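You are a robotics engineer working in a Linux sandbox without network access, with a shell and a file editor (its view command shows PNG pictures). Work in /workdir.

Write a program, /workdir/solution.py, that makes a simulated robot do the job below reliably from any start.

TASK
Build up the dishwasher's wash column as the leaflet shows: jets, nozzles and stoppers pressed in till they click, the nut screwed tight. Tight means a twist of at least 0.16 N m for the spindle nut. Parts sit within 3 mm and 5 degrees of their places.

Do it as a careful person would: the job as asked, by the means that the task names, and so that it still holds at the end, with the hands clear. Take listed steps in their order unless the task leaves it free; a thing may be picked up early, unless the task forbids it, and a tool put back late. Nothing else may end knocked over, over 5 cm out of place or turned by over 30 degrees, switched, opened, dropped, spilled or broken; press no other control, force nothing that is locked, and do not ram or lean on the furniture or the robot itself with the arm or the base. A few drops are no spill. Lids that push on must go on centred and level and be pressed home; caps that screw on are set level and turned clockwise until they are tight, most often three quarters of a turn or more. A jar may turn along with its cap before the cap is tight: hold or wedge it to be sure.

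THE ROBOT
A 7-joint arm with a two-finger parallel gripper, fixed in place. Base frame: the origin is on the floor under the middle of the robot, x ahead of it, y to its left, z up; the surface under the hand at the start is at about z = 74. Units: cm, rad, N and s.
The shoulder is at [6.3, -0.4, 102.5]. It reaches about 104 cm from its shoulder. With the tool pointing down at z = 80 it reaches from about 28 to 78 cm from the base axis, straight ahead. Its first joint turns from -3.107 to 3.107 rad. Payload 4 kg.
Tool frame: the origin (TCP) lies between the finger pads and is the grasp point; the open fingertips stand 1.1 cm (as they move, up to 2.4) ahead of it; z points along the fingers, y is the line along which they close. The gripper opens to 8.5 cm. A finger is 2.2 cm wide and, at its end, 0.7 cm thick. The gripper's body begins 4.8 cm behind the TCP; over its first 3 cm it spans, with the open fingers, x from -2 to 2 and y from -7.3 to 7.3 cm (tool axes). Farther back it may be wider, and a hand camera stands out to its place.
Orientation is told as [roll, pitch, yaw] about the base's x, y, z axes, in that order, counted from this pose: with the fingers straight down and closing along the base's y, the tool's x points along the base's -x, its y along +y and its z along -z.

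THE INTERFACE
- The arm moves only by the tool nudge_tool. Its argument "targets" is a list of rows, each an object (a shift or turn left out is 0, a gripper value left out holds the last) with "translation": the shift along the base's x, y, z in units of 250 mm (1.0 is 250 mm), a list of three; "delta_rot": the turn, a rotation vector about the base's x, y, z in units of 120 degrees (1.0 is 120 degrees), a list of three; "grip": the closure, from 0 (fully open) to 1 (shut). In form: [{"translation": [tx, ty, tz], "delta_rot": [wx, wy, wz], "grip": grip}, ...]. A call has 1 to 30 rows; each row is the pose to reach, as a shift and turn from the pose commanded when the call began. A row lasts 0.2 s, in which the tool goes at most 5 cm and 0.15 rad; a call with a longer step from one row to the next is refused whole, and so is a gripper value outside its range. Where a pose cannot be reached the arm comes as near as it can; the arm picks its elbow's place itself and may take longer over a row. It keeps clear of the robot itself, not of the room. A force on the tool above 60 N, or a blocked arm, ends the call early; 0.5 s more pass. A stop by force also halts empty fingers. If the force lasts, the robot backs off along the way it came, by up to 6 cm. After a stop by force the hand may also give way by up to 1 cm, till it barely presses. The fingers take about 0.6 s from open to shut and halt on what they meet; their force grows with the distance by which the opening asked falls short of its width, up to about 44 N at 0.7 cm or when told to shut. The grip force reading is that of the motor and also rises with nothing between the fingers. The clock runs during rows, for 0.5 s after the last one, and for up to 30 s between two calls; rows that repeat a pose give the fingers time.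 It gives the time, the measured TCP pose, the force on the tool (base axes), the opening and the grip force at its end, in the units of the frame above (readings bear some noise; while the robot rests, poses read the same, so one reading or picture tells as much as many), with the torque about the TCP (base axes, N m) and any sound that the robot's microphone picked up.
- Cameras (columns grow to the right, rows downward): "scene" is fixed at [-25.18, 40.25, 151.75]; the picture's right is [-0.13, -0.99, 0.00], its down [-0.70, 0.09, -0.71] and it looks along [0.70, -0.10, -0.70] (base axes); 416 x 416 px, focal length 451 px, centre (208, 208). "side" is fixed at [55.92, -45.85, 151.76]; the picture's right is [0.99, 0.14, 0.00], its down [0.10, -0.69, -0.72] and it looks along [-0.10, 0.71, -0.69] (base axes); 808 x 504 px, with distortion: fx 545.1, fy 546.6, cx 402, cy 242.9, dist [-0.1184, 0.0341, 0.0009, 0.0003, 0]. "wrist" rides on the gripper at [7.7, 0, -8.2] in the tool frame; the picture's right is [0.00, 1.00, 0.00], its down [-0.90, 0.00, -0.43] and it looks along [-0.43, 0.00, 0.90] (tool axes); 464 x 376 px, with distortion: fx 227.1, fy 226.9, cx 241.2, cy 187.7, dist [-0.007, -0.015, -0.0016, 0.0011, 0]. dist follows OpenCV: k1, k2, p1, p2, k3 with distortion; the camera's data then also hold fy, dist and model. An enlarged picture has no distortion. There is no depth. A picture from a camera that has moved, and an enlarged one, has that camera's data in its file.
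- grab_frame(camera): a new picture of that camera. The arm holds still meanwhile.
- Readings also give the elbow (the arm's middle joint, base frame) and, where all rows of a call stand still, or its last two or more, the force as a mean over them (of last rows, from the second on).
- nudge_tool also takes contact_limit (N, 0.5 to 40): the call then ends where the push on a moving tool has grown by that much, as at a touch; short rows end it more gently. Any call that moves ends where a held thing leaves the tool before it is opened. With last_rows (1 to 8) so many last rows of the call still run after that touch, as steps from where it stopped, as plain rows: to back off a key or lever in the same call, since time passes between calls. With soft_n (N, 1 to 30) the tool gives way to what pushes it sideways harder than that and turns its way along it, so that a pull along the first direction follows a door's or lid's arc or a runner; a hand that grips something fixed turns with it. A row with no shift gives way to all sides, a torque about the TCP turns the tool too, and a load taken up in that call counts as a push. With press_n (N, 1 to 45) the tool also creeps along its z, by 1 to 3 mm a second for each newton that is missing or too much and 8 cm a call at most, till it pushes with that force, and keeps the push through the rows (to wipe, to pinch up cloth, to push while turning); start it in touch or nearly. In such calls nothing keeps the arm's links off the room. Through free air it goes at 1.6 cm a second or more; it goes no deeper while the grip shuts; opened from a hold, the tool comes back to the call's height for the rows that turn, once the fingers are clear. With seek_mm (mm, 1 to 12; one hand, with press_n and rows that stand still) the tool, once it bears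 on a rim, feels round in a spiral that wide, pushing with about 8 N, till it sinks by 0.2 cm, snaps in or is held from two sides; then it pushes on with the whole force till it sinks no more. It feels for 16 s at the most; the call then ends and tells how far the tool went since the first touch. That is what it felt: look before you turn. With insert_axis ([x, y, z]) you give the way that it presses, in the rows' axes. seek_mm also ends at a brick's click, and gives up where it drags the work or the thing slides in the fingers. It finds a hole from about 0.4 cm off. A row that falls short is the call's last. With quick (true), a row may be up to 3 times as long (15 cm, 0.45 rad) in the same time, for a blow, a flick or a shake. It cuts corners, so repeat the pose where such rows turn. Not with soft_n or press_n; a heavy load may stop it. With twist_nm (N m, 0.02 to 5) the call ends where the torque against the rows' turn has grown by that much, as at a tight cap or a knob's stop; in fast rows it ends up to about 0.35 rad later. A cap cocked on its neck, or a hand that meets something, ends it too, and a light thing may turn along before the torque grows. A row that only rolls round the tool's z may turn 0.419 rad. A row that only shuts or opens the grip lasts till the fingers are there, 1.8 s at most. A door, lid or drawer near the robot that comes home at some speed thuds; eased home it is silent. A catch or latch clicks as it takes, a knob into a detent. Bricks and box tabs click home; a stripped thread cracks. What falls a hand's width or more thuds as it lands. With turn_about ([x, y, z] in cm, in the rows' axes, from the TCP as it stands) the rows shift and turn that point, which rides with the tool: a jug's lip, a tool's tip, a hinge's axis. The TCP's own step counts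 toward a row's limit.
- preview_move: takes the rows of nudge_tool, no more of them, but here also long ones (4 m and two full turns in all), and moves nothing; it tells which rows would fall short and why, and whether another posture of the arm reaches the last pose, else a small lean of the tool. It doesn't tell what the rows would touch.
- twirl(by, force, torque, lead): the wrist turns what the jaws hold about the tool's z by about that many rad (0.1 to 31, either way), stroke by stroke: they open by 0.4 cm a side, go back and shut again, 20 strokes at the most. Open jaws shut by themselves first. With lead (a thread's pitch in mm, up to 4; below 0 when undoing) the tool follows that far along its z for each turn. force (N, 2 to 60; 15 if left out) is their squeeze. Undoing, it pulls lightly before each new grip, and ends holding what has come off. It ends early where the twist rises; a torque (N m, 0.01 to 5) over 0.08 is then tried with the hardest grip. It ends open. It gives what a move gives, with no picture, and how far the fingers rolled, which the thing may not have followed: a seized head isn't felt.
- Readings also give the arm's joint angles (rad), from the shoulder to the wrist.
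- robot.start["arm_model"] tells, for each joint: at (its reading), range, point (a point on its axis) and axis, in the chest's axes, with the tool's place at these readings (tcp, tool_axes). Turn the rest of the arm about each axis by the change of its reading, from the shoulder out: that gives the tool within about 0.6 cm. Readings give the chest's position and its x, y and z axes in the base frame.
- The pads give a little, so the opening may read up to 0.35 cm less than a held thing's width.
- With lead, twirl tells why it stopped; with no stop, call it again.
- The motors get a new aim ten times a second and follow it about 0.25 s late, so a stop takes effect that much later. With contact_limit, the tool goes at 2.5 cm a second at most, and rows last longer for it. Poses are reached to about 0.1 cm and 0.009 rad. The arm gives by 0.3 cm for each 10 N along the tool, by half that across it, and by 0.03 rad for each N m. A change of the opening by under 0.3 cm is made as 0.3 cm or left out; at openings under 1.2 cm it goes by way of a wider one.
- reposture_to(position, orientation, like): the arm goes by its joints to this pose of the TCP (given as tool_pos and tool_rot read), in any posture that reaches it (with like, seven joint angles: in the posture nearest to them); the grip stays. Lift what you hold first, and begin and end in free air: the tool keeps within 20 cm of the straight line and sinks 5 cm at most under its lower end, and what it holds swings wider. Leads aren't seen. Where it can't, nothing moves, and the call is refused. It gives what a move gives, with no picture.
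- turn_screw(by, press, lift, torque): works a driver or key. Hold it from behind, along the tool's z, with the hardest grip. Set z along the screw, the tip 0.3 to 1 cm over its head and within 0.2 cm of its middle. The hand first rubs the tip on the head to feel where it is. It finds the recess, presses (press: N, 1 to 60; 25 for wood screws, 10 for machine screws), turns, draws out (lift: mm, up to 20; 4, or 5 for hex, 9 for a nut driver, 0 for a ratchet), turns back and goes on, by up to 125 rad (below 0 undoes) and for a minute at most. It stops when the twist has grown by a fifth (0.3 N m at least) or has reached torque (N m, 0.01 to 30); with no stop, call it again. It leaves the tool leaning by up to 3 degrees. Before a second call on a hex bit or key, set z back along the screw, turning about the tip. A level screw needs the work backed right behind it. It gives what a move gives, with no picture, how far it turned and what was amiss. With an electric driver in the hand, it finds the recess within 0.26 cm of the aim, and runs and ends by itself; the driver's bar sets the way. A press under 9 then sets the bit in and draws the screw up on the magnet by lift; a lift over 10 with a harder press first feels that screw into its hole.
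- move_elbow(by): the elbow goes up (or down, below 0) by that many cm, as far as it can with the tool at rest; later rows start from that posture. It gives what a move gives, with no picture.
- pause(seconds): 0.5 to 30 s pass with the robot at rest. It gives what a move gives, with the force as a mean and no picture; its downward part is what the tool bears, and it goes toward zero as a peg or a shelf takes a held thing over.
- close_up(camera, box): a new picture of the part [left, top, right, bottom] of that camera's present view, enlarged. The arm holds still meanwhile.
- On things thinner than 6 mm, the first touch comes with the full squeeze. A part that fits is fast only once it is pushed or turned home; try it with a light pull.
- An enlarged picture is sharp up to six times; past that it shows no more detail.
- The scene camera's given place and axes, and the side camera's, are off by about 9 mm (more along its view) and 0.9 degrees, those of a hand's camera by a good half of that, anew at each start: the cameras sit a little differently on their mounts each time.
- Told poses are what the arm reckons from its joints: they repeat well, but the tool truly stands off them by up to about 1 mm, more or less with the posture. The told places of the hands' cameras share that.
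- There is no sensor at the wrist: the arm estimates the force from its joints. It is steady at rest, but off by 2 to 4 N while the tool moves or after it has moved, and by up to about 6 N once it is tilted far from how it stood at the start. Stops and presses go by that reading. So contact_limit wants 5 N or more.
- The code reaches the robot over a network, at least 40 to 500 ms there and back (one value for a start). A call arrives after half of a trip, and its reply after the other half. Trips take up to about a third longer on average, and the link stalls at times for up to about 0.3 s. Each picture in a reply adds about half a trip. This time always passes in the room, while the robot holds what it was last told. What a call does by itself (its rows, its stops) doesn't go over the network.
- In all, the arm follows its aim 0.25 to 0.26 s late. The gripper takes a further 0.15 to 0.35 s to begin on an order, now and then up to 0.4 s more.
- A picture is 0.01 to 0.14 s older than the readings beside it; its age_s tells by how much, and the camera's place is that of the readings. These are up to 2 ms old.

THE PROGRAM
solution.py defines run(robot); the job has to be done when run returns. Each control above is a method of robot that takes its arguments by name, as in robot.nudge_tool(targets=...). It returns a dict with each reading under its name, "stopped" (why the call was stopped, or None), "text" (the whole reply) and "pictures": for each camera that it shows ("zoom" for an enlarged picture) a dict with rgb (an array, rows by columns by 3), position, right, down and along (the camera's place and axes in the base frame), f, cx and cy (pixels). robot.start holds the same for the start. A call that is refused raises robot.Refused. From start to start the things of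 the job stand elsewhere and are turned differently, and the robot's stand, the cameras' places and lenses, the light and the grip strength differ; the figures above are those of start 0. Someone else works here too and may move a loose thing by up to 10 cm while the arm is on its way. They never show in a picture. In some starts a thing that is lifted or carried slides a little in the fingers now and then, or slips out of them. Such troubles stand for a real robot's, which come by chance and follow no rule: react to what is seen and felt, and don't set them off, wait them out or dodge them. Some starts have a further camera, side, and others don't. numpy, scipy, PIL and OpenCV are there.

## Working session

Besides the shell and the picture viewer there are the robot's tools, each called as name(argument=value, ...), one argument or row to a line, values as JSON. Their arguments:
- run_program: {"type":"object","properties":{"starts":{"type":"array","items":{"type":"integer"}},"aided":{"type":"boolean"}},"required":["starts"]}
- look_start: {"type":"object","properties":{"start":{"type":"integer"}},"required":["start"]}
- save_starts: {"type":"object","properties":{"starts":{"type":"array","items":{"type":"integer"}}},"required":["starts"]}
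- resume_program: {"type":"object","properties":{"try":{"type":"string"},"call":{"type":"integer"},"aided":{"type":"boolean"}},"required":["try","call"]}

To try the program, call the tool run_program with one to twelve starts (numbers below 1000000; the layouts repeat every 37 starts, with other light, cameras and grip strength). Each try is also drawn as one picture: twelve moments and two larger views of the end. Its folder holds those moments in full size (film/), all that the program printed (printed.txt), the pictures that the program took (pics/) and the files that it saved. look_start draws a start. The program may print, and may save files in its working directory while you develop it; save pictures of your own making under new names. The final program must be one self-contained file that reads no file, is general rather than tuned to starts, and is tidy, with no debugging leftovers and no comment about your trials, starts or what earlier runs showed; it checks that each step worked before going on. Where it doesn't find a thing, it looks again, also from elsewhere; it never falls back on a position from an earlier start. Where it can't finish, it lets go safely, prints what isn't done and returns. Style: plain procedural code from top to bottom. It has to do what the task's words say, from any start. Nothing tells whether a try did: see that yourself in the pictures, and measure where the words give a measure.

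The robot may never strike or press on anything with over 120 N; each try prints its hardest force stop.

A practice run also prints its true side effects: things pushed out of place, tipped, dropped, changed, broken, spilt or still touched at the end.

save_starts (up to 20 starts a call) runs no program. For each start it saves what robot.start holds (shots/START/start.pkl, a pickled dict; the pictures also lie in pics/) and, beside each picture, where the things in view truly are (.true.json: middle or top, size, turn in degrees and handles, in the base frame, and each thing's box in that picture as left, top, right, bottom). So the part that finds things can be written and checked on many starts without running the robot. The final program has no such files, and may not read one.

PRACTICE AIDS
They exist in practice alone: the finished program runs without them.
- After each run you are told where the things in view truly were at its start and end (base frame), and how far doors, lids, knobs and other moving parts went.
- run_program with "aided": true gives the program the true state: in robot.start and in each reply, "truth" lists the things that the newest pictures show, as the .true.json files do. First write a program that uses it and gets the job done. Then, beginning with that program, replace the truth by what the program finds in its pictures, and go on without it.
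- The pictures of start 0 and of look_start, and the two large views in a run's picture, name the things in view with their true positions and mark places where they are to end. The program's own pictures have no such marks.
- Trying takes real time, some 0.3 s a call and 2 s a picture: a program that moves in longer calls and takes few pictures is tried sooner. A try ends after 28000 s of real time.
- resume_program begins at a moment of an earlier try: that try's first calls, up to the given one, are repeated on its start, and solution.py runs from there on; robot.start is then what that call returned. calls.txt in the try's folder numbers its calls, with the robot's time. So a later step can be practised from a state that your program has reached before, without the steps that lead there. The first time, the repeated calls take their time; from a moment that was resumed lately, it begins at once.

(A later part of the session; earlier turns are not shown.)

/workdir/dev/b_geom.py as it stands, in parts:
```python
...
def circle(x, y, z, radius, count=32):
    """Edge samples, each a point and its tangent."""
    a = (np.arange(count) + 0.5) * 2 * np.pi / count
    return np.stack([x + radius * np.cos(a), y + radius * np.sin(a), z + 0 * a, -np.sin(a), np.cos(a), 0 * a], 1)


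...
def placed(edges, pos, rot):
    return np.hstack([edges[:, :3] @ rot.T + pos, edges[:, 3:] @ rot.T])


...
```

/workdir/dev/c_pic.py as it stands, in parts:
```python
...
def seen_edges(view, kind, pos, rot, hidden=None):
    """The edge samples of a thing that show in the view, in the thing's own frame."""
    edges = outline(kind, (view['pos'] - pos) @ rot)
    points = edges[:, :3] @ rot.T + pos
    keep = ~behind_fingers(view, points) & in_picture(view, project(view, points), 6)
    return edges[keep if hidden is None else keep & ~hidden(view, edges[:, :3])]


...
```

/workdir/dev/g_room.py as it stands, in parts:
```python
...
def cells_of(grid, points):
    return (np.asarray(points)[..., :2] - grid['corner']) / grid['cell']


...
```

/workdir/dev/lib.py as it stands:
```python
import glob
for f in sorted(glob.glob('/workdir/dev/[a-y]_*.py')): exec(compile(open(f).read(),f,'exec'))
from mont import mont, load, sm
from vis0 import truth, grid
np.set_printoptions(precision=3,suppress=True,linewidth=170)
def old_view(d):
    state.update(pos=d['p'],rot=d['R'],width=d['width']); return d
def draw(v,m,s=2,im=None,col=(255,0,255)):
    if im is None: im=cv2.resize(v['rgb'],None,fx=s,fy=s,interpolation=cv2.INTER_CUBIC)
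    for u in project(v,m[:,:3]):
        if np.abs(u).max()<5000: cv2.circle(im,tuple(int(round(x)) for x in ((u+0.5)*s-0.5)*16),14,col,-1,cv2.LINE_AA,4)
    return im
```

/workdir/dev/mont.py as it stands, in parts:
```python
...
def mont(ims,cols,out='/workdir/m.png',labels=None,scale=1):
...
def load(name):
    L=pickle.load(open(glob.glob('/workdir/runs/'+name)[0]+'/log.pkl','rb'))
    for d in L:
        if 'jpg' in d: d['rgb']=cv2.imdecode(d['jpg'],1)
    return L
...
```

run_program(
  starts=[1,2,3,5,7,9,10,12],
)

```text
start 1: the program ran to its end; ended at 1590 s after 944 calls; force stops 0; side effects: none; picture: runs/026_start1/film.png
truly, at the start (base frame, cm): wash column middle [47.3, 18.9, 81.1], turned -126.0 degrees; filter cup middle [48.5, 47.7, 76.1], turned 87.0 degrees; filter cup middle [74.7, 20.6, 76.1], turned -180.0 degrees; drain bung middle [74.1, 10.8, 76.2], turned -72.0 degrees; slip ring middle [29.0, 29.7, 74.8], turned -45.0 degrees; slip ring middle [61.4, 5.1, 74.8], turned 122.0 degrees; spacer bush middle [31.6, 35.0, 75.2], turned -93.0 degrees; wash arm middle [27.9, 47.7, 76.5], turned 45.0 degrees; rinse arm middle [78.1, 2.8, 76.1], turned -136.0 degrees; wash jet middle [21.3, 32.1, 75.2], turned 23.0 degrees; wash jet middle [19.3, 28.7, 74.8], turned 170.0 degrees; wash jet middle [26.3, 60.9, 74.8], turned 164.0 degrees; wash jet middle [30.1, 57.4, 74.8], turned -27.0 degrees; arm stopper middle [38.2, 48.1, 75.6], turned -45.0 degrees; arm stopper middle [39.2, 53.0, 75.4], turned -35.0 degrees; rinse nozzle middle [60.3, -3.8, 75.1], turned 139.0 degrees
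truly, at the end (base frame, cm): wash column middle [47.3, 18.9, 81.1], turned -126.0 degrees; filter cup middle [52.0, 23.3, 76.5], turned -37.0 degrees; filter cup middle [44.6, 13.2, 76.5], turned -71.0 degrees; drain bung middle [43.6, 21.6, 76.6], turned 146.0 degrees; slip ring middle [47.3, 18.8, 86.4], turned -107.0 degrees; slip ring middle [47.3, 18.9, 79.4], turned -161.0 degrees; spacer bush middle [47.3, 18.9, 83.2], turned -55.0 degrees; wash arm middle [47.3, 18.9, 81.1], turned 54.0 degrees; rinse arm middle [47.3, 18.8, 85.0], turned 145.0 degrees; wash jet middle [44.2, 14.7, 81.7], turned 153.0 degrees; wash jet middle [50.4, 23.1, 81.7], turned 127.0 degrees; wash jet middle [53.2, 27.0, 81.7], turned 144.0 degrees; wash jet middle [41.4, 10.9, 81.7], turned 164.0 degrees; arm stopper middle [55.9, 30.6, 81.7], turned -133.0 degrees; arm stopper middle [38.7, 7.2, 81.7], turned -155.0 degrees; rinse nozzle middle [36.7, 26.4, 85.6], turned 155.0 degrees

start 2: the program ran to its end; ended at 2029 s after 1086 calls; force stops 0; side effects: none; picture: runs/026_start2/film.png
truly, at the start (base frame, cm): wash column middle [50.6, 39.4, 81.1], turned 58.0 degrees; filter cup middle [41.5, 53.5, 76.1], turned -12.0 degrees; filter cup middle [67.0, 30.6, 76.1], turned 43.0 degrees; drain bung middle [74.7, 28.5, 76.2], turned -89.0 degrees; slip ring middle [32.7, 51.7, 74.8], turned 144.0 degrees; slip ring middle [66.2, 11.8, 74.8], turned -63.0 degrees; spacer bush middle [40.5, 45.7, 74.8], turned 153.0 degrees; wash arm middle [27.9, 61.9, 76.5], turned 45.0 degrees; rinse arm middle [73.2, 16.6, 76.2], turned 45.0 degrees; wash jet middle [24.9, 45.0, 75.2], turned 67.0 degrees; wash jet middle [18.2, 44.8, 74.8], turned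 -88.0 degrees; wash jet middle [17.1, 68.4, 74.8], turned -135.0 degrees; wash jet middle [26.8, 67.9, 74.8], turned 5.0 degrees; arm stopper middle [27.4, 73.7, 75.0], turned 105.0 degrees; arm stopper middle [41.7, 65.8, 75.6], turned -45.0 degrees; rinse nozzle middle [64.3, 14.5, 75.1], turned -85.0 degrees
truly, at the end (base frame, cm): wash column middle [50.6, 39.4, 81.1], turned 58.0 degrees; filter cup middle [53.0, 45.4, 76.5], turned -34.0 degrees; filter cup middle [46.3, 34.9, 76.5], turned 134.0 degrees; drain bung middle [54.6, 36.9, 76.6], turned 113.0 degrees; slip ring middle [50.6, 39.5, 79.4], turned 31.0 degrees; slip ring middle [50.6, 39.4, 86.4], turned -116.0 degrees; spacer bush middle [50.6, 39.4, 83.2], turned 49.0 degrees; wash arm middle [50.7, 39.5, 81.1], turned 58.0 degrees; rinse arm middle [50.6, 39.5, 85.0], turned -33.0 degrees; wash jet middle [56.0, 47.9, 81.7], turned -16.0 degrees; wash jet middle [47.9, 35.1, 81.7], turned 180.0 degrees; wash jet middle [53.4, 43.9, 81.7], turned 137.0 degrees; wash jet middle [45.3, 31.0, 81.7], turned -173.0 degrees; arm stopper middle [58.4, 51.8, 81.7], turned -123.0 degrees; arm stopper middle [42.9, 27.2, 81.7], turned -7.0 degrees; rinse nozzle middle [45.2, 43.0, 85.6], turned -104.0 degrees

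start 3: the program ran to its end; ended at 1905 s after 1085 calls; force stops 0; side effects: none; picture: runs/026_start3/film.png
truly, at the start (base frame, cm): wash column middle [52.5, 29.3, 81.1], turned -42.0 degrees; filter cup middle [44.7, 47.3, 76.1], turned 165.0 degrees; filter cup middle [76.9, 26.5, 76.1], turned 152.0 degrees; drain bung middle [77.2, 16.6, 76.2], turned 139.0 degrees; slip ring middle [33.2, 30.2, 74.8], turned 3.0 degrees; slip ring middle [64.5, 8.2, 74.8], turned 93.0 degrees; spacer bush middle [34.5, 36.5, 75.2], turned -118.0 degrees; wash arm middle [31.4, 51.3, 76.5], turned 45.0 degrees; rinse arm middle [76.7, 6.0, 76.2], turned 45.0 degrees; wash jet middle [29.2, 34.4, 75.2], turned 143.0 degrees; wash jet middle [24.7, 30.6, 74.8], turned 167.0 degrees; wash jet middle [26.0, 62.9, 74.8], turned 155.0 degrees; wash jet middle [39.0, 43.8, 75.2], turned -51.0 degrees; arm stopper middle [23.8, 55.9, 75.0], turned -124.0 degrees; arm stopper middle [45.2, 55.2, 75.6], turned -45.0 degrees; rinse nozzle middle [74.8, -7.3, 74.7], turned 48.0 degrees
truly, at the end (base frame, cm): wash column middle [52.5, 29.3, 81.1], turned -42.0 degrees; filter cup middle [57.8, 25.9, 76.5], turned 116.0 degrees; filter cup middle [48.8, 34.3, 76.5], turned 128.0 degrees; drain bung middle [49.3, 25.8, 76.6], turned -149.0 degrees; slip ring middle [52.5, 29.3, 86.4], turned -107.0 degrees; slip ring middle [52.5, 29.3, 79.4], turned -132.0 degrees; spacer bush middle [52.5, 29.3, 83.2], turned -30.0 degrees; wash arm middle [52.5, 29.3, 81.1], turned 17.0 degrees; rinse arm middle [52.5, 29.3, 85.0], turned 48.0 degrees; wash jet middle [57.4, 30.9, 81.7], turned -107.0 degrees; wash jet middle [42.9, 26.3, 81.7], turned 109.0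 degrees; wash jet middle [62.0, 32.3, 81.7], turned -65.0 degrees; wash jet middle [47.5, 27.8, 81.7], turned -34.0 degrees; arm stopper middle [66.3, 33.6, 81.7], turned 95.0 degrees; arm stopper middle [38.6, 25.0, 81.7], turned 2.0 degrees; rinse nozzle middle [61.2, 38.9, 85.5], turned 148.0 degrees
 1903 1083 ENDED Unfinished('the arms are not in line with the base')

start 5: the program ran to its end; ended at 889 s after 580 calls; force stops 0; side effects: wash jet0 is still touched; picture: runs/026_start5/film.png
truly, at the start (base frame, cm): wash column middle [53.8, 29.6, 81.1], turned -44.0 degrees; filter cup middle [48.6, 69.6, 75.7], turned 154.0 degrees; filter cup middle [70.8, 21.4, 76.1], turned 50.0 degrees; drain bung middle [79.9, 19.1, 76.2], turned -45.0 degrees; slip ring middle [33.8, 32.3, 74.8], turned 48.0 degrees; slip ring middle [58.7, 7.1, 74.8], turned -45.0 degrees; spacer bush middle [41.7, 42.6, 75.2], turned -103.0 degrees; wash arm middle [28.1, 50.9, 76.4], turned 54.0 degrees; rinse arm middle [76.7, 6.0, 76.2], turned 45.0 degrees; wash jet middle [29.5, 35.7, 75.2], turned 138.0 degrees; wash jet middle [33.8, 39.6, 75.2], turned 117.0 degrees; wash jet middle [34.6, 44.6, 75.7], turned -45.0 degrees; wash jet middle [42.4, 48.5, 75.2], turned 104.0 degrees; arm stopper middle [23.9, 60.8, 75.0], turned -34.0 degrees; arm stopper middle [34.8, 49.9, 75.4], turned -158.0 degrees; rinse nozzle middle [60.6, -0.3, 75.2], turned 91.0 degrees
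truly, at the end (base frame, cm): wash column middle [53.8, 29.6, 81.1], turned -44.0 degrees; filter cup middle [50.2, 34.7, 76.5], turned 5.0 degrees; filter cup middle [59.2, 26.1, 76.5], turned -31.0 degrees; drain bung middle [50.5, 26.3, 76.6], turned 56.0 degrees; slip ring middle [33.8, 32.3, 74.8], turned 48.0 degrees; slip ring middle [53.8, 29.6, 79.4], turned -78.0 degrees; spacer bush middle [41.7, 42.6, 75.2], turned -103.0 degrees; wash arm middle [53.8, 29.6, 81.1], turned -13.0 degrees; rinse arm middle [76.7, 6.0, 76.2], turned 45.0 degrees; wash jet middle [29.9, 37.6, 108.9], turned 44.0 degrees; wash jet middle [44.1, 31.9, 81.7], turned -99.0 degrees; wash jet middle [58.9, 28.4, 81.7], turned 7.0 degrees; wash jet middle [63.5, 27.3, 81.7], turned -119.0 degrees; arm stopper middle [39.7, 33.0, 81.7], turned -48.0 degrees; arm stopper middle [67.9, 26.2, 81.7], turned 128.0 degrees; rinse nozzle middle [60.6, -0.3, 75.2], turned 90.0 degrees
  888 578 ENDED Unfinished('the jet could not be mounted')

start 7: the program ran to its end; ended at 1777 s after 1019 calls; force stops 0; side effects: none; picture: runs/026_start7/film.png
truly, at the start (base frame, cm): wash column middle [51.0, 30.4, 81.1], turned -38.0 degrees; filter cup middle [45.5, 51.7, 76.1], turned 155.0 degrees; filter cup middle [73.3, 30.0, 76.1], turned -107.0 degrees; drain bung middle [76.4, 22.6, 76.2], turned -45.0 degrees; slip ring middle [32.0, 36.3, 74.8], turned 134.0 degrees; slip ring middle [55.7, 7.6, 74.8], turned -98.0 degrees; spacer bush middle [42.6, 41.0, 74.8], turned 103.0 degrees; wash arm middle [27.9, 54.8, 76.5], turned 45.0 degrees; rinse arm middle [73.2, 9.5, 76.2], turned 45.0 degrees; wash jet middle [29.5, 49.4, 75.5], turned 145.0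 degrees; wash jet middle [16.6, 50.7, 74.8], turned 11.0 degrees; wash jet middle [34.2, 46.6, 75.2], turned 36.0 degrees; wash jet middle [30.9, 65.3, 74.8], turned -54.0 degrees; arm stopper middle [34.9, 55.5, 75.4], turned 77.0 degrees; arm stopper middle [41.7, 58.7, 75.6], turned -45.0 degrees; rinse nozzle middle [62.0, 11.8, 75.1], turned 177.0 degrees
truly, at the end (base frame, cm): wash column middle [51.0, 30.4, 81.1], turned -38.0 degrees; filter cup middle [56.6, 27.5, 76.5], turned 38.0 degrees; filter cup middle [47.0, 35.3, 76.5], turned -158.0 degrees; drain bung middle [48.0, 26.8, 76.6], turned 15.0 degrees; slip ring middle [51.0, 30.5, 79.4], turned 83.0 degrees; slip ring middle [51.0, 30.4, 86.4], turned -75.0 degrees; spacer bush middle [51.0, 30.4, 83.2], turned 32.0 degrees; wash arm middle [51.0, 30.4, 81.1], turned 22.0 degrees; rinse arm middle [51.0, 30.5, 85.0], turned -129.0 degrees; wash jet middle [41.7, 26.6, 81.7], turned 94.0 degrees; wash jet middle [60.2, 34.3, 81.7], turned -72.0 degrees; wash jet middle [55.8, 32.4, 81.7], turned -63.0 degrees; wash jet middle [46.2, 28.5, 81.7], turned 132.0 degrees; arm stopper middle [64.4, 36.0, 81.7], turned 20.0 degrees; arm stopper middle [37.6, 24.9, 81.7], turned -9.0 degrees; rinse nozzle middle [42.9, 20.3, 85.6], turned -32.0 degrees
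 1776 1017 ENDED Unfinished('the arms are not in line with the base')

start 9: the program ran to its end; ended at 656 s after 465 calls; force stops 0; side effects: none; picture: runs/026_start9/film.png
truly, at the start (base frame, cm): wash column middle [40.9, 28.9, 81.1], turned -85.0 degrees; filter cup middle [33.5, 49.7, 76.1], turned -140.0 degrees; filter cup middle [64.3, 28.7, 76.1], turned 12.0 degrees; drain bung middle [63.9, 18.8, 76.2], turned 54.0 degrees; slip ring middle [18.9, 35.6, 74.8], turned 167.0 degrees; slip ring middle [52.5, 11.3, 74.8], turned -50.0 degrees; spacer bush middle [24.2, 41.0, 75.2], turned -25.0 degrees; wash arm middle [20.8, 54.8, 76.5], turned 45.0 degrees; rinse arm middle [66.1, 9.6, 76.2], turned 45.0 degrees; wash jet middle [10.3, 51.8, 75.1], turned 122.0 degrees; wash jet middle [14.2, 31.2, 74.8], turned -81.0 degrees; wash jet middle [31.1, 54.9, 75.7], turned 148.0 degrees; wash jet middle [25.3, 53.7, 75.2], turned 109.0 degrees; arm stopper middle [18.1, 65.5, 75.0], turned 40.0 degrees; arm stopper middle [22.3, 68.7, 75.0], turned 50.0 degrees; rinse nozzle middle [52.9, 0.3, 75.1], turned -167.0 degrees
truly, at the end (base frame, cm): wash column middle [40.9, 28.9, 81.1], turned -85.0 degrees; filter cup middle [41.6, 35.2, 76.5], turned -30.0 degrees; filter cup middle [42.6, 22.8, 76.5], turned -45.0 degrees; drain bung middle [36.1, 28.6, 76.6], turned 133.0 degrees; slip ring middle [18.9, 35.6, 74.8], turned 167.0 degrees; slip ring middle [52.5, 11.3, 74.8], turned -50.0 degrees; spacer bush middle [24.2, 41.0, 75.2], turned -25.0 degrees; wash arm middle [20.8, 54.8, 76.5], turned 45.0 degrees; rinse arm middle [66.1, 9.6, 76.2], turned 45.0 degrees; wash jet middle [10.3, 51.8, 75.1], turned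 122.0 degrees; wash jet middle [14.2, 31.2, 74.8], turned -81.0 degrees; wash jet middle [31.1, 54.9, 75.7], turned 148.0 degrees; wash jet middle [25.4, 54.2, 75.2], turned 78.0 degrees; arm stopper middle [18.1, 65.5, 75.0], turned 40.0 degrees; arm stopper middle [22.3, 68.7, 75.0], turned 50.0 degrees; rinse nozzle middle [52.9, 0.3, 75.1], turned -167.0 degrees
ows, **options)
  File "solution.py", line 1830, in g
    if after: after(r, *a, **k)
              ~~~~~^^^^^^^^^^^^
  File "solution.py", line 1841, in _act
    if state['calls'] > state.get('limit', 9999): state['limit'] = 99999; raise KeyError('too many calls')
                                                                          ^^^^^^^^^^^^^^^^^^^^^^^^^^^^^^^^
KeyError: 'too many calls'

start 10: the program ran to its end; ended at 1873 s after 1101 calls; force stops 0; side effects: none; picture: runs/026_start10/film.png
truly, at the start (base frame, cm): wash column middle [53.3, 28.2, 81.1], turned 12.0 degrees; filter cup middle [52.3, 53.1, 76.1], turned -45.0 degrees; filter cup middle [74.2, 23.9, 76.1], turned -113.0 degrees; drain bung middle [80.5, 21.9, 76.2], turned 156.0 degrees; slip ring middle [37.6, 34.9, 74.8], turned 4.0 degrees; slip ring middle [60.7, 9.9, 74.8], turned 15.0 degrees; spacer bush middle [46.0, 46.3, 75.2], turned -70.0 degrees; wash arm middle [35.0, 54.8, 76.5], turned 45.0 degrees; rinse arm middle [80.3, 9.6, 76.2], turned 45.0 degrees; wash jet middle [37.1, 41.7, 75.2], turned 147.0 degrees; wash jet middle [24.6, 37.8, 74.8], turned 152.0 degrees; wash jet middle [34.1, 65.0, 74.8], turned -63.0 degrees; wash jet middle [41.7, 51.6, 75.7], turned -45.0 degrees; arm stopper middle [28.6, 62.0, 75.0], turned 53.0 degrees; arm stopper middle [48.8, 58.7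, 75.6], turned -45.0 degrees; rinse nozzle middle [67.3, 16.0, 75.1], turned -38.0 degrees
truly, at the end (base frame, cm): wash column middle [53.3, 28.2, 81.1], turned 12.0 degrees; filter cup middle [59.1, 30.8, 76.5], turned 95.0 degrees; filter cup middle [47.1, 28.0, 76.5], turned 178.0 degrees; drain bung middle [54.2, 23.7, 76.6], turned -91.0 degrees; slip ring middle [53.3, 28.3, 79.4], turned -87.0 degrees; slip ring middle [53.4, 28.2, 86.4], turned 94.0 degrees; spacer bush middle [53.4, 28.3, 83.2], turned -77.0 degrees; wash arm middle [53.3, 28.3, 81.1], turned 12.0 degrees; rinse arm middle [53.4, 28.2, 85.0], turned -78.0 degrees; wash jet middle [63.1, 30.4, 81.7], turned -99.0 degrees; wash jet middle [43.6, 26.2, 81.7], turned 122.0 degrees; wash jet middle [58.4, 29.4, 81.7], turned 129.0 degrees; wash jet middle [48.3, 27.2, 81.7], turned -27.0 degrees; arm stopper middle [39.2, 25.2, 81.7], turned 51.0 degrees; arm stopper middle [67.5, 31.3, 81.7], turned -153.0 degrees; rinse nozzle middle [54.7, 21.9, 85.6], turned 28.0 degrees

start 12: the program ran to its end; ended at 686 s after 479 calls; force stops 0; side effects: none; picture: runs/026_start12/film.png
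truly, at the start (base frame, cm): wash column middle [58.7, 30.5, 81.1], turned -43.0 degrees; filter cup middle [49.3, 47.3, 76.1], turned -82.0 degrees; filter cup middle [94.9, 26.3, 75.7], turned -5.0 degrees; drain bung middle [83.4, 22.7, 76.2], turned -45.0 degrees; slip ring middle [36.7, 35.9, 74.8], turned 36.0 degrees; slip ring middle [62.3, 7.2, 74.8], turned -125.0 degrees; spacer bush middle [43.8, 44.6, 75.2], turned -45.0 degrees; wash arm middle [35.0, 54.8, 76.5], turned 45.0 degrees; rinse arm middle [80.3, 9.6, 76.2], turned 45.0 degrees; wash jet middle [37.1, 41.8, 75.2], turned -98.0 degrees; wash jet middle [31.6, 37.8, 75.2], turned 146.0 degrees; wash jet middle [26.1, 59.2, 74.8], turned 61.0 degrees; wash jet middle [29.6, 64.4, 74.8], turned 159.0 degrees; arm stopper middle [44.4, 57.3, 75.5], turned -68.0 degrees; arm stopper middle [42.1, 48.8, 75.4], turned 123.0 degrees; rinse nozzle middle [74.5, 9.0, 75.1], turned 140.0 degrees
truly, at the end (base frame, cm): wash column middle [58.7, 30.5, 81.1], turned -43.0 degrees; filter cup middle [64.2, 27.2, 76.5], turned -175.0 degrees; filter cup middle [94.9, 26.3, 75.7], turned -5.0 degrees; drain bung middle [55.5, 27.1, 76.6], turned 26.0 degrees; slip ring middle [36.7, 35.9, 74.8], turned 36.0 degrees; slip ring middle [62.3, 7.2, 74.8], turned -125.0 degrees; spacer bush middle [43.8, 44.6, 75.2], turned -45.0 degrees; wash arm middle [35.0, 54.8, 76.5], turned 45.0 degrees; rinse arm middle [80.3, 9.6, 76.2], turned 45.0 degrees; wash jet middle [37.5, 41.7, 75.2], turned -15.0 degrees; wash jet middle [31.4, 38.3, 75.2], turned 105.0 degrees; wash jet middle [26.1, 59.2, 74.8], turned 61.0 degrees; wash jet middle [29.6, 64.4, 74.8], turned 159.0 degrees; arm stopper middle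 [44.4, 57.3, 75.5], turned -68.0 degrees; arm stopper middle [42.1, 48.8, 75.4], turned 123.0 degrees; rinse nozzle middle [74.1, 9.2, 75.1], turned 147.0 degrees
^^^^^^^^^^^^^^^
  File "solution.py", line 1830, in g
    if after: after(r, *a, **k)
              ~~~~~^^^^^^^^^^^^
  File "solution.py", line 1841, in _act
    if state['calls'] > state.get('limit', 9999): state['limit'] = 99999; raise KeyError('too many calls')
                                                                          ^^^^^^^^^^^^^^^^^^^^^^^^^^^^^^^^
KeyError: 'too many calls'
```

```bash
cd /workdir/dev; f() { grep -v "held d\|refit_loose\|rise\|identify\|bear\|\.slide_in\|\.press" ../runs/$1/out.txt | cut -c1-220; }; f 026_start9 | grep -A22 "MOUNT ring"; echo; f 026_start12 | sed -n 12,44p
```

```text
  270 192   plan cup seat [49.27 47.22 76.1 ] tilt 0 lean 0 -0 head 42 w 4.30 5.70 cost 0.12 0.04 short 0.16 
  288 204    taken w 4.24 held [-0.12  0.    4.31] lean 1 [0.51, 0.68, 0.66] #84
  288 204   seat [ 6.2  1.2 -2.2] lean 1 head -28 short 0.10
  300 212    fed h 0.14 sag 0.00 
  303 216     fit sits cup share 0.50 d [-0.02 -0.   -0.08] turn [-1.  1. -0.] #86
  303 216    sits True
  303 216 MOUNT cup
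  303 216   > search
  521 356 !! SETBACK in travel the arm fell short [ 18.13  64.19 106.36] w 8.53 [1.517, 1.107, -0.956, 0.019, 1.274, 2.03, -1.562] #160
  521 356   > regain
  523 357   > search
  686 477 ENDED Traceback (most recent call last):
  File "solution.py", line 1885, in run
    experiment(robot)
    ~~~~~~~~~~^^^^^^^
  File "solution.py", line 1910, in experiment
    build()
    ~~~~~^^
  File "solution.py", line 1760, in build
    mount(kind)
    ~~~~~^^^^^^
  File "solution.py", line 1829, in g
    r = f(*a, **k)
  File "solution.py", line 1704, in mount
    fetch(kind)
    ~~~~~^^^^^^
  File "solution.py", line 1682, in fetch
    search(kind)
    ~~~~~~^^^^^^
  File "solution.py", line 1829, in g
    r = f(*a, **k)
  File "solution.py", line 1391, in search
    find_in(views, kind, fallen, tries=4)
```

```bash
cd /workdir/dev; f() { grep -v "held d\|refit_loose\|rise\|identify\|bear\|\.slide_in\|\.press" ../runs/$1/out.txt | cut -c1-220; }; f 026_start5 | tail -48 | head -30; echo;  f 026_start3 | grep -A14 "> align"; grep -h "SETBACK" ../runs/026_start{1,2,3,7,10}/out.txt | cut -c1-200
```

```text
  854 547 !! SETBACK in travel the arm fell short [ 28.73  40.77 102.15] w 2.27 [1.758, 1.171, 2.093, 1.504, 1.953, -2.051, -3.063] #142
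  854 547   > regain
  855 548   > park
  856 549 !! SETBACK in travel the arm fell short [ 28.81  40.57 102.83] w 2.27 [1.754, 1.155, 2.094, 1.492, 1.963, -2.056, -3.063] #142
  856 549   > regain
  857 550   > park
  858 551 !! SETBACK in travel the arm fell short [ 28.82  40.28 103.49] w 2.27 [1.754, 1.14, 2.098, 1.491, 1.974, -2.058, -3.051] #142
  858 551   > regain
  859 552   > park
  860 553 !! SETBACK in travel the arm fell short [ 28.87  40.09 104.12] w 2.27 [1.763, 1.121, 2.091, 1.484, 1.993, -2.044, -3.067] #142
  860 553   > regain
  862 554   > park
  863 555 !! SETBACK in travel the arm fell short [ 28.88  39.85 104.89] w 2.27 [1.761, 1.105, 2.094, 1.471, 2.007, -2.051, -3.058] #142
  863 555   > regain
  864 556   > park
  865 557 !! SETBACK in travel the arm fell short [ 28.97  39.59 105.6 ] w 2.27 [1.765, 1.091, 2.105, 1.471, 2.012, -2.049, -3.054] #142
  865 557   > regain
  866 558   > park
  867 559 !! SETBACK in travel the arm fell short [ 28.96  39.41 106.27] w 2.27 [1.763, 1.077, 2.107, 1.459, 2.023, -2.054, -3.056] #142
  867 559   > regain
  868 560   > park
  869 561 !! SETBACK in travel the arm fell short [ 28.98  39.19 106.88] w 2.27 [1.768, 1.068, 2.117, 1.456, 2.032, -2.054, -3.054] #142
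  869 561   > regain
  871 562   > park
  872 563 !! SETBACK in travel the arm fell short [ 29.03  38.9  107.43] w 2.27 [1.772, 1.047, 2.107, 1.449, 2.049, -2.047, -3.06] #142
  872 563   > regain
  873 564   > park
  874 565 !! SETBACK in travel the arm fell short [ 29.12  38.68 107.98] w 2.27 [1.775, 1.038, 2.115, 1.442, 2.058, -2.047, -3.058] #142
  874 565   > regain
  875 566   > park

 1861 1052   > align_arms
 1864 1054     arm wash arm share 0.56 d [-0.01  0.06 -0.  ] dyaw 0.24 off 59.81 #230
 1867 1056     arm rinse arm share 0.71 d [-0.02  0.03  0.  ] dyaw -0.62 off 1.48 #231
 1867 1056   > swing
 1869 1058     arm rinse arm share 0.73 d [-0.02  0.02 -0.  ] dyaw -0.00 off 1.48 #232
 1884 1067     arm rinse arm share 0.68 d [-0.04  0.03 -0.  ] dyaw -0.02 off -0.02 #233
 1886 1069     arm wash arm share 0.59 d [-0.02  0.07 -0.  ] dyaw -0.04 off 59.77 #234
 1888 1071     arm rinse arm share 0.67 d [-0.04  0.03  0.  ] dyaw 0.01 off -0.01 #235
 1891 1073     arm wash arm share 0.61 d [-0.03  0.11 -0.  ] dyaw 0.01 off 59.78 #236
 1893 1075     arm rinse arm share 0.70 d [-0.02  0.03 -0.  ] dyaw -0.01 off -0.02 #237
 1896 1077     arm wash arm share 0.60 d [-0.02  0.08 -0.  ] dyaw 0.02 off 59.80 #238
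 1898 1079     arm rinse arm share 0.68 d [-0.05  0.04 -0.  ] dyaw 0.01 off -0.00 #239
 1901 1081     arm wash arm share 0.61 d [-0.02  0.08 -0.  ] dyaw -0.01 off 59.79 #240
 1903 1083     arm rinse arm share 0.68 d [-0.04  0.03 -0.  ] dyaw -0.03 off -0.03 #241
 1903 1083 ENDED Unfinished('the arms are not in line with the base')
  245 181 !! SETBACK in take the cup is not where it was [48.39 47.77 82.03] w 5.73 [0.731, 1.011, -0.272, 0.986, 0.248, 1.178, -0.719] #80
  921 624 !! SETBACK in take the nozzle has moved [71.56  3.24 80.36] w 2.85 [-0.023, 1.126, -0.314, 0.791, 0.363, 1.318, 0.785] #163
 1103 743 !! SETBACK in take the nozzle has moved [78.18 15.22 80.43] w 3.76 [0.195, 1.141, -0.258, 0.771, 0.464, 1.082, 2.224] #184
  976 603 !! SETBACK in take the jet has moved [30.19 34.52 80.59] w 2.39 [0.796, 0.644, -0.173, 1.852, 0.065, 0.712, -0.864] #150
 1063 658 !! SETBACK in take the jet has moved [39.19 43.81 80.36] w 3.01 [0.92, 0.817, -0.005, 1.442, 0.007, 0.885, 0.89] #159
  398 267 !! SETBACK in take stopped in row 3: the held thing left the tool; the commanded pose is now the measured one [27.92 54.77 80.72] w 0.00 [1.143, 0.895, -0.087, 1.255, 0.079, 0.993, -0.454] #
  992 645 !! SETBACK in travel stopped in row 1: the held thing left the tool; the commanded pose is now the measured one [42.92 40.71 82.33] w 0.00 [0.693, 0.808, -0.243, 1.419, 0.209, 0.941, 1.079] 
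 1115 724 !! SETBACK in take the nozzle has moved [73.25 14.83 80.3 ] w 2.84 [0.23, 1.161, 0.037, 0.667, -0.028, 1.318, -0.26] #183
 1289 825 !! SETBACK in take the nozzle has moved [61.73 11.88 80.25] w 3.24 [0.044, 0.888, -0.309, 1.337, 0.29, 0.963, 1.925] #200
 1378 878 !! SETBACK in take the nozzle has moved [69.53 12.07 80.3 ] w 2.05 [0.326, 1.035, 0.351, 0.984, -0.328, 1.164, -0.805] #209
  339 226 !! SETBACK in take the ring is not where it was [60.85  9.91 80.24] w 4.60 [0.113, 0.841, -0.115, 1.403, 0.113, 0.908, 0.784] #90
  588 379 !! SETBACK in take the jet has moved [38.08 41.65 80.42] w 2.96 [1.119, 0.827, 0.436, 1.496, -0.471, 0.977, -0.628] #120
  901 571 !! SETBACK in feel_in the rinse arm has slid in the fingers [53.29 28.47 92.68] w 2.20 [0.48, 0.789, -0.396, 1.155, 0.501, 1.415, 0.867] #152
  904 574 !! SETBACK in feel_in the rinse arm has slid in the fingers [53.3  28.43 92.88] w 2.20 [0.476, 0.784, -0.396, 1.157, 0.496, 1.414, 0.873] #153
  970 614 !! SETBACK in take the nozzle has moved [67.41 16.55 80.4 ] w 2.77 [0.161, 1.018, -0.243, 1.019, 0.229, 1.131, 0.637] #163
 1010 643 !! SETBACK in touch_down a finger met something [64.24 11.03 77.59] w 2.85 [0.168, 0.997, -0.04, 1.145, 0.044, 1.084, -0.026] #167
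 1267 804 !! SETBACK in touch_down a finger met something [64.28 11.12 77.55] w 2.85 [0.195, 0.998, 0.01, 1.138, 0.002, 1.089, -0.002] #191
 1278 813 !! SETBACK in touch_down a finger met something [64.31 11.07 77.58] w 2.85 [0.185, 1.0, 0.003, 1.133, -0.007, 1.094, 0.002] #192
 1292 823 !! SETBACK in touch_down a finger met something [64.35 11.09 77.57] w 2.85 [0.19, 1.004, 0.003, 1.126, 0.002, 1.101, 0.009] #193
 1302 831 !! SETBACK in touch_down a finger met something [64.25 11.08 77.59] w 2.89 [0.188, 0.997, 0.003, 1.141, -0.002, 1.087, 0.003] #194
 1311 839 !! SETBACK in touch_down a finger met something [64.29 10.99 77.59] w 2.89 [0.187, 0.997, 0.003, 1.141, -0.002, 1.087, 0.0] #195
 1324 850 !! SETBACK in touch_down a finger met something [64.38 11.05 77.57] w 2.89 [0.187, 1.002, 0.002, 1.131, 0.002, 1.094, 0.007] #196
 1338 861 !! SETBACK in touch_down a finger met something [64.34 11.03 77.56] w 2.85 [0.187, 1.0, 0.002, 1.136, 0.0, 1.091, 0.0] #197
 1348 869 !! SETBACK in touch_down a finger met something [64.32 11.12 77.56] w 2.89 [0.19, 1.0, 0.003, 1.136, 0.005, 1.091, 0.002] #198
 1359 878 !! SETBACK in touch_down a finger met something [64.36 11.05 77.57] w 2.89 [0.194, 0.998, 0.005, 1.138, 0.009, 1.087, -0.003] #199
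 1372 888 !! SETBACK in touch_down a finger met something [64.39 11.11 77.57] w 2.89 [0.188, 1.0, 0.0, 1.136, 0.005, 1.089, 0.002] #200
 1383 897 !! SETBACK in touch_down a finger met something [64.3  11.02 77.59] w 2.85 [0.187, 1.002, 0.002, 1.131, 0.003, 1.098, -0.005] #201
 1394 906 !! SETBACK in touch_down a finger met something [64.33 11.01 77.57] w 2.89 [0.187, 1.0, 0.0, 1.134, 0.005, 1.093, 0.002] #202
 1403 914 !! SETBACK in touch_down a finger met something [64.26 11.03 77.57] w 2.85 [0.187, 1.002, 0.0, 1.133, 0.005, 1.098, 0.002] #203
```

```bash
cd /workdir/dev; f() { grep -v "held d\|refit_loose\|rise\|bear\|\.slide_in\|\.press" ../runs/$1/out.txt | cut -c1-200; }; f 026_start9 | head -64 | tail -58; echo; f 026_start12 | grep "identify cup"; f 026_start5 | grep -B8 -m1 "fell short"
```

```text
  128  99   identify jet [31.16 54.95 75.1 ] share 0.97 [31.18 54.81 75.72] [-0.   -0.01  1.  ] #46
  135 104   identify stopper [22.36 68.75 75.1 ] share 0.95 [22.36 68.65 75.06] [0. 0. 1.] #48
  139 108   identify stopper [18.16 65.55 75.1 ] share 0.96 [18.17 65.39 75.16] [0. 0. 1.] #50
  146 112   identify bung [63.96 18.75 77.  ] share 0.80 [63.92 18.67 76.36] [-0.    0.01  1.  ] #52
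  152 116   identify ring [18.96 35.55 74.7 ] share 0.97 [19.01 35.58 74.91] [-0.  0.  1.] #54
  160 121   identify ring [52.56 11.15 74.7 ] share 0.92 [52.57 11.2  74.93] [0. 0. 1.] #56
  165 125   identify bush [24.16 40.75 75.1 ] share 0.86 [24.18 40.97 75.36] [-0.01  0.    1.  ] #58
  173 129   identify nozzle [62.96 -1.05 75.1 ] share 0.89 [62.94 -1.35 74.71] [-0.13  0.99 -0.01] #60
  177 133   identify nozzle [52.76  0.35 75.1 ] share 0.93 [52.9   0.27 75.34] [-0.21  0.98 -0.  ] #62
  187 138   identify nozzle [72.56 20.75 75.1 ] share 0.95 [72.31 20.81 75.26] [ 0.82 -0.57  0.01] #64
  192 142   identify nozzle [70.56  1.35 75.1 ] share 0.95 [70.58  1.49 74.7 ] [ 0.85 -0.53 -0.  ] #66
  198 146   identify cup [64.36 28.55 76.  ] share 0.79 [64.34 28.58 76.18] [ 0. -0.  1.] #68
  203 150   identify cup [33.56 49.55 76.  ] share 0.75 [33.58 49.58 76.19] [ 0. -0.  1.] #70
  211 154   identify nut [56.16 15.95 75.05] share 0.77 [56.12 16.01 75.18] [ 0.03 -0.02  1.  ] #72
  211 154 MOUNT bung
  211 154   plan bung seat [63.92 18.67 76.21] tilt 1 lean -10 -9 head 57 w 2.60 4.00 cost 0.45 0.22 short 0.05 
  227 165    taken w 2.48 held [0.19 0.   2.5 ] lean -8 [0.46, 0.46] #75
  227 165   seat [ 0.  -4.7  0. ] lean -8 head 111 short 0.08
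  238 173    fed h 0.06 sag 0.00 
  242 177     fit sits bung share 0.72 d [-0.02  0.08 -0.02] turn [ 0. -0. -0.] #77
  242 177    sits True
  242 177 MOUNT cup
  242 177   plan cup seat [33.58 49.58 76.11] tilt 0 lean 0 0 head -61 w 4.30 5.70 cost 0.12 0.02 short 0.16 
  262 191    taken w 4.12 held [-0.09  0.    4.2 ] lean 1 [0.56, 0.72, 0.66] #80
  262 191   seat [-6.2  1.2 -2.2] lean 1 head 70 short 0.22
  272 198    fed h 0.26 sag 0.00 
  276 202     fit sits cup share 0.72 d [0.01 0.   0.07] turn [-1. -0.  0.] #82
  276 202    sits True
  276 202 MOUNT cup
  276 202   plan cup seat [64.34 28.58 76.11] tilt 0 lean 0 -0 head -11 w 4.30 5.70 cost 0.12 0.14 short 0.16 
  290 212    taken w 4.12 held [-0.11  0.    4.22] lean 1 [0.71, 0.65, 0.72] #85
  290 212   seat [ 6.2  1.2 -2.2] lean 1 head -77 short 0.20
  301 220    .feel_in 7 p [42.56, 22.73, 80.81] F [0.8, 0.8, 1.4] w 4.12 34.60 stop stopped in row 8: the force on the tool changed by 
  306 221    fed h 0.26 sag 0.00 
  310 225     fit sits cup share 0.28 d [ 0.06 -0.02  0.27] turn [2. 1. 0.] #87
  310 225    sits False
  310 225   > search
  317 231   identify cup [41.16 26.95 76.45] share 0.09 [40.98 28.4  76.27] [ 0.04 -0.05  1.  ] #90
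  326 237   identify cup [43.56 10.75 76.  ] share 0.49 [44.31  9.68 74.79] [-0.71 -0.71  0.  ] #93
  333 241   identify cup [46.76 21.15 76.  ] share 0.31 [46.82 21.27 76.34] [1.   0.08 0.02] #95
  339 245   identify cup [46.76 21.55 76.45] share 0.37 [46.78 21.31 76.48] [-1.   -0.09 -0.04] #97
  345 249   identify cup [36.16 20.55 76.45] share 0.26 [36.8  20.07 76.68] [ 0.08 -1.    0.04] #99
  386 282   identify cup [95.16  9.55 76.  ] share 0.08 [94.47  9.2  77.38] [-0.    0.01  1.  ] #119
  397 287   identify cup [58.76 76.55 76.  ] share 0.22 [60.22 75.83 75.61] [ 0.7  -0.72  0.04] #121
  406 291   identify cup [86.96 16.55 76.  ] share 0.25 [86.57 16.72 76.7 ] [-0.02  0.    1.  ] #123
  415 296   identify cup [60.76 75.75 76.45] share 0.38 [61.35 73.73 76.11] [ 0.68 -0.73  0.05] #125
  423 300   identify cup [46.56 21.55 76.45] share 0.33 [46.75 21.29 76.3 ] [-1.   -0.09 -0.02] #127
  429 304   identify cup [88.36 16.55 76.45] share 0.19 [87.43 16.01 76.09] [-0. -0.  1.] #129
  435 308   identify cup [80.56  9.95 76.45] share 0.19 [80.45 10.03 75.72] [0.03 0.04 1.  ] #131
  473 350   identify cup [18.36 63.35 76.  ] share 0.21 [18.56 61.56 74.5 ] [ 0.7   0.71 -0.03] #155
  484 355   identify cup [87.36 16.15 76.  ] share 0.24 [86.49 16.81 76.79] [ 0.02 -0.01  1.  ] #157
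  490 359   identify cup [84.36  2.95 76.  ] share 0.13 [86.23  3.46 75.51] [-0.11 -0.04  0.99] #159
  500 363   identify cup [22.56 66.55 76.  ] share 0.11 [22.58 66.45 76.08] [-0.02  0.    1.  ] #161
  513 368   identify cup [88.36 16.35 76.45] share 0.20 [87.32 15.94 75.29] [ 0.01 -0.06  1.  ] #163
  522 373   identify cup [46.76 21.55 76.45] share 0.36 [46.79 21.3  76.46] [-1.   -0.09 -0.03] #165
  527 377   identify cup [45.76 36.95 76.45] share 0.11 [45.45 37.14 75.28] [-0.02 -0.04  1.  ] #167
  535 382   identify cup [66.36 44.75 76.45] share 0.21 [66.47 46.22 73.42] [-0.06 -0.39  0.92] #169
  541 383 !! SETBACK in travel the arm fell short [ 71.48 -10.33 104.67] w 8.52 [-0.3, 1.101, -0.098, 0.059, -0.234, 1.983, 1.529] #170

  195 145   identify cup [49.23 47.28 75.98] share 0.80 [49.27 47.22 76.19] [-0. -0.  1.] #68
  202 149   identify cup [69.43 17.68 75.98] share 0.21 [69.77 18.41 73.45] [-0.02 -0.1   0.99] #70
  210 154   identify cup [92.03 25.08 75.98] share 0.34 [92.23 24.35 75.65] [-0.71 -0.71  0.01] #72
  226 160   identify cup [101.23  16.48  75.98] share 0.33 [100.59  15.72  75.17] [ 0.71  0.7  -0.03] #74
  342 250   identify cup [91.83 25.28 75.98] share 0.39 [92.21 24.31 75.76] [-0.7  -0.71  0.04] #107
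  349 254   identify cup [88.63  5.08 75.98] share 0.34 [89.43  5.71 77.14] [-0.72  0.7   0.02] #109
  359 258   identify cup [98.63  3.08 75.98] share 0.11 [99.87  3.65 74.67] [0.07 0.07 1.  ] #111
  372 263   identify cup [57.03 60.28 75.98] share 0.13 [56.95 60.26 76.02] [0.01 0.   1.  ] #113
  382 268   identify cup [91.63 24.28 76.43] share 0.41 [92.16 24.14 75.38] [-0.71 -0.71 -0.  ] #115
  391 273   identify cup [56.43 39.68 76.43] share 0.35 [55.77 39.65 76.48] [ 0.74 -0.68  0.01] #117
  404 278   identify cup [95.63 26.68 76.43] share 0.78 [94.8  26.25 75.74] [-0.01  0.    1.  ] #119
  410 283   identify cup [68.03 29.28 76.43] share 0.29 [67.85 28.62 76.35] [ 0.74 -0.67 -0.05] #121
  455 325   identify cup [62.83 55.88 75.98] share 0.28 [63.94 56.96 76.1 ] [0.69 0.72 0.09] #145
  461 329   identify cup [57.23 60.08 75.98] share 0.34 [57.95 59.09 75.51] [ 0.71 -0.7   0.08] #147
  469 333   identify cup [68.63 -2.72 75.98] share 0.41 [70.22 -2.35 75.03] [0.7  0.71 0.03] #149
  479 337   identify cup [55.83 39.48 75.98] share 0.32 [56.32 39.6  76.36] [0.68 0.73 0.03] #151
  487 341   identify cup [69.23 -2.32 76.43] share 0.32 [70.82 -2.2  75.73] [-0.7  -0.71 -0.04] #153
  496 345   identify cup [56.63 39.68 76.43] share 0.36 [55.75 39.82 75.96] [-0.74  0.67  0.04] #155
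  502 349   identify cup [61.63 21.48 76.43] share 0.35 [61.77 20.98 78.53] [ 0.68 -0.62 -0.39] #157
  510 354   identify cup [68.23 29.48 76.43] share 0.34 [67.97 28.94 76.24] [ 0.68  0.74 -0.01] #159
  555 389   identify cup [91.83 25.28 75.98] share 0.39 [92.18 24.34 75.82] [-0.71 -0.71  0.03] #179
  567 394   identify cup [98.43  3.08 75.98] share 0.10 [99.34  3.51 74.95] [0.09 0.01 1.  ] #181
  576 398   identify cup [97.43 -3.92 75.98] share 0.34 [98.38 -4.75 76.77] [ 0.7  -0.71  0.08] #183
  587 403   identify cup [57.03 60.28 75.98] share 0.25 [57.95 59.36 74.48] [ 0.71 -0.7   0.05] #185
  594 407   identify cup [56.43 39.68 76.43] share 0.32 [56.25 39.59 76.27] [0.68 0.74 0.01] #187
  602 411   identify cup [91.63 24.28 76.43] share 0.40 [92.26 24.14 75.51] [-0.71 -0.71 -0.  ] #189
  611 416   identify cup [95.63 26.68 76.43] share 0.79 [94.77 26.23 75.82] [-0.01  0.    1.  ] #191
  617 420   identify cup [68.03 29.28 76.43] share 0.53 [67.94 29.06 77.37] [0.67 0.74 0.09] #193
  660 461   identify cup [62.83 55.88 75.98] share 0.29 [64.08 57.04 75.93] [-0.69 -0.72 -0.08] #217
  666 466   identify cup [57.23 60.08 75.98] share 0.15 [57.29 60.44 78.17] [-0.02 -0.04  1.  ] #219
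  676 471   identify cup [73.03  8.48 75.98] share 0.25 [74.4   8.99 75.13] [-0.71 -0.71 -0.  ] #221
  682 475   identify cup [68.63 -2.72 75.98] share 0.44 [70.   -2.07 78.12] [0.7  0.71 0.03] #223
  763 490   > press_with_fingertips
  767 492     arm wash arm share 0.84 d [ 0.04  0.01 -0.  ] dyaw 0.77 off 29.97 #137
  776 496     arm wash arm share 0.93 d [-0.01 -0.03  0.  ] dyaw -0.00 off 29.97 #138
  776 497     fit sits jet share 0.93 d [-0.02 -0.02  0.2 ] turn [-0. -0.  0.] #139
  776 497    sits True
  786 504    press True [ 0.01  0.01 -0.26] [-1.0, 1.8, 17.2]
  790 506 MOUNT jet
  790 506   plan jet PARK [28.98 35.79 75.19] tilt 90 lean 0 0 head -100 w 2.32 3.12 cost 0.89 0.22 short  
  793 507 !! SETBACK in travel the arm fell short [43.64 31.74 88.1 ] w 3.10 [1.344, 1.496, 2.056, 1.614, 1.681, -2.051, -3.06] #141
```

```bash
cd /workdir/dev; python3 - <<'EOF'
from lib import *
ims=[]
def pic(run,n):
    L=load(run); v={d['n']:d for d in L if 'n' in d}[n]; im=v['rgb'].copy()
    for kind,pos,rot in v.get('fits',[]):
        e=seen_edges(v,kind,pos,rot); im=draw(v,placed(e,pos,rot),1,im,(0,255,0))
    ims.append(im); return L
pic('026_start9',82); pic('026_start9',87); pic('026_start12',72); pic('026_start12',118); L=pic('026_start12',119)
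c=L[-1]['clutter']; room=L[-1]['state']['room']
im=np.uint8(np.clip((c-74)*12,0,255)); im=np.dstack([im]*3)
for t in L[-1]['state']['things']: cv2.circle(im,tuple(int(x) for x in cells_of(room,t['pos'])),2,(0,255,0),-1)
cv2.circle(im,tuple(int(x) for x in cells_of(room,np.array([94.9,26.3,0]))),5,(255,0,0),1)
ims.append(cv2.resize(im[170:550,270:550][::-1],(464,376)))
pic('026_start10',167); pic('026_start10',195)
mont(ims,4,scale=0.8)
EOF
grep -A8 -m3 "plan nozzle" ../runs/026_start10/out.txt | head -5;  grep "plan nozzle" ../runs/026_start10/out.txt | cut -c1-150
```

```text
  927 589   plan nozzle seat [73.54 12.95 75.73] tilt 0 lean 0 0 head -86 w 1.40 2.80 cost 0.64 0.00 short 0 
  934 591     fit refit_loose nozzle share 0.97 d [0.02 0.03 0.08] turn [ 0. -0.  0.] #157
  939 596     held d [ 0.12  0.   -0.15] y -0.00 -0 [0.7, 0.7] #158
  941 597    taken w 1.41 held [0.02 0.   2.57] lean -0 [0.89, 0.7, 0.7] #158
  941 597   seat [13.  0.  0.] lean -0 head -1 short 0.00
  927 589   plan nozzle seat [73.54 12.95 75.73] tilt 0 lean 0 0 head -86 w 1.40 2.80 cost 0.64 0.00 short 0 
  963 611   plan nozzle PARK [67.29 16.18 75.13] tilt 89 lean 0 0 head 44 w 1.40 2.80 cost 0.10 0.18 short  
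  972 615   plan nozzle PARK [67.67 15.83 75.13] tilt 90 lean 0 0 head 44 w 1.40 2.80 cost 0.10 0.09 short  
 1002 637   plan nozzle seat [63.29 10.85 75.13] tilt 90 lean -5 85 head 0 w 1.40 2.80 cost 0.89 0.38 short 0 
 1012 644   plan nozzle PARK [82.58 -2.99 74.73] tilt 91 lean 20 0 head 36 w 2.21 3.61 cost 0.79 0.41 short  
 1052 668   plan nozzle seat [35.75 38.18 75.13] tilt 91 lean -5 86 head -33 w 1.40 2.80 cost 0.89 0.40 short 0 
 1097 696   plan nozzle PARK [74.59 16.82 75.12] tilt 90 lean 0 0 head 122 w 2.29 2.73 cost 1.40 0.33 short  
 1137 722   plan nozzle seat [35.94 38.08 75.13] tilt 90 lean -5 85 head -18 w 1.40 2.80 cost 0.89 0.48 short 0 SWING -30
 1162 736   plan nozzle seat [35.94 38.08 75.13] tilt 90 lean -5 85 head -18 w 1.40 2.80 cost 0.89 0.48 short 0 
 1234 783   plan nozzle seat [63.18 10.81 75.13] tilt 90 lean -5 85 head 0 w 1.40 2.80 cost 1.49 0.55 short 0 SWING -30
 1255 797   plan nozzle seat [63.18 10.81 75.13] tilt 90 lean -5 85 head 0 w 1.40 2.80 cost 1.49 0.55 short 0 
 1268 805   plan nozzle seat [63.17 10.81 75.13] tilt 90 lean -5 85 head 0 w 1.40 2.80 cost 2.09 0.55 short 0 
 1280 814   plan nozzle seat [63.19 10.81 75.13] tilt 90 lean -5 85 head 0 w 1.40 2.80 cost 2.69 0.55 short 0 
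 1293 824   plan nozzle seat [63.2  10.8  75.13] tilt 90 lean -5 85 head 0 w 1.40 2.80 cost 3.29 0.55 short 0 
 1303 832   plan nozzle seat [63.21 10.78 75.13] tilt 90 lean -5 85 head 0 w 1.40 2.80 cost 3.89 0.55 short 0 
 1312 840   plan nozzle seat [63.2  10.81 75.13] tilt 90 lean -5 85 head 0 w 1.40 2.80 cost 4.49 0.55 short 0 
 1326 851   plan nozzle seat [63.21 10.81 75.13] tilt 90 lean -5 85 head 0 w 1.40 2.80 cost 5.09 0.55 short 0 
 1339 862   plan nozzle seat [63.19 10.79 75.13] tilt 90 lean -5 85 head 0 w 1.40 2.80 cost 5.69 0.55 short 0 
 1349 870   plan nozzle seat [63.23 10.79 75.13] tilt 90 lean -5 85 head 0 w 1.40 2.80 cost 6.29 0.55 short 0 
 1361 879   plan nozzle seat [63.2  10.81 75.13] tilt 90 lean -5 85 head 0 w 1.40 2.80 cost 6.89 0.55 short 0 
 1373 889   plan nozzle seat [63.21 10.81 75.13] tilt 90 lean -5 85 head 0 w 1.40 2.80 cost 7.49 0.55 short 0 
 1384 898   plan nozzle seat [63.18 10.8  75.13] tilt 90 lean -5 85 head 0 w 1.40 2.80 cost 8.09 0.55 short 0 
 1395 907   plan nozzle seat [63.2  10.81 75.13] tilt 90 lean -5 85 head 0 w 1.40 2.80 cost 8.69 0.55 short 0 
 1405 915   plan nozzle PARK [63.19 10.78 75.13] tilt 90 lean 0 0 head 53 w 2.13 3.53 cost 0.36 0.41 short  
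 1444 944   plan nozzle seat [65.55 12.77 75.12] tilt 90 lean -5 85 head -151 w 1.40 2.80 cost 1.11 0.55 short 0 
```

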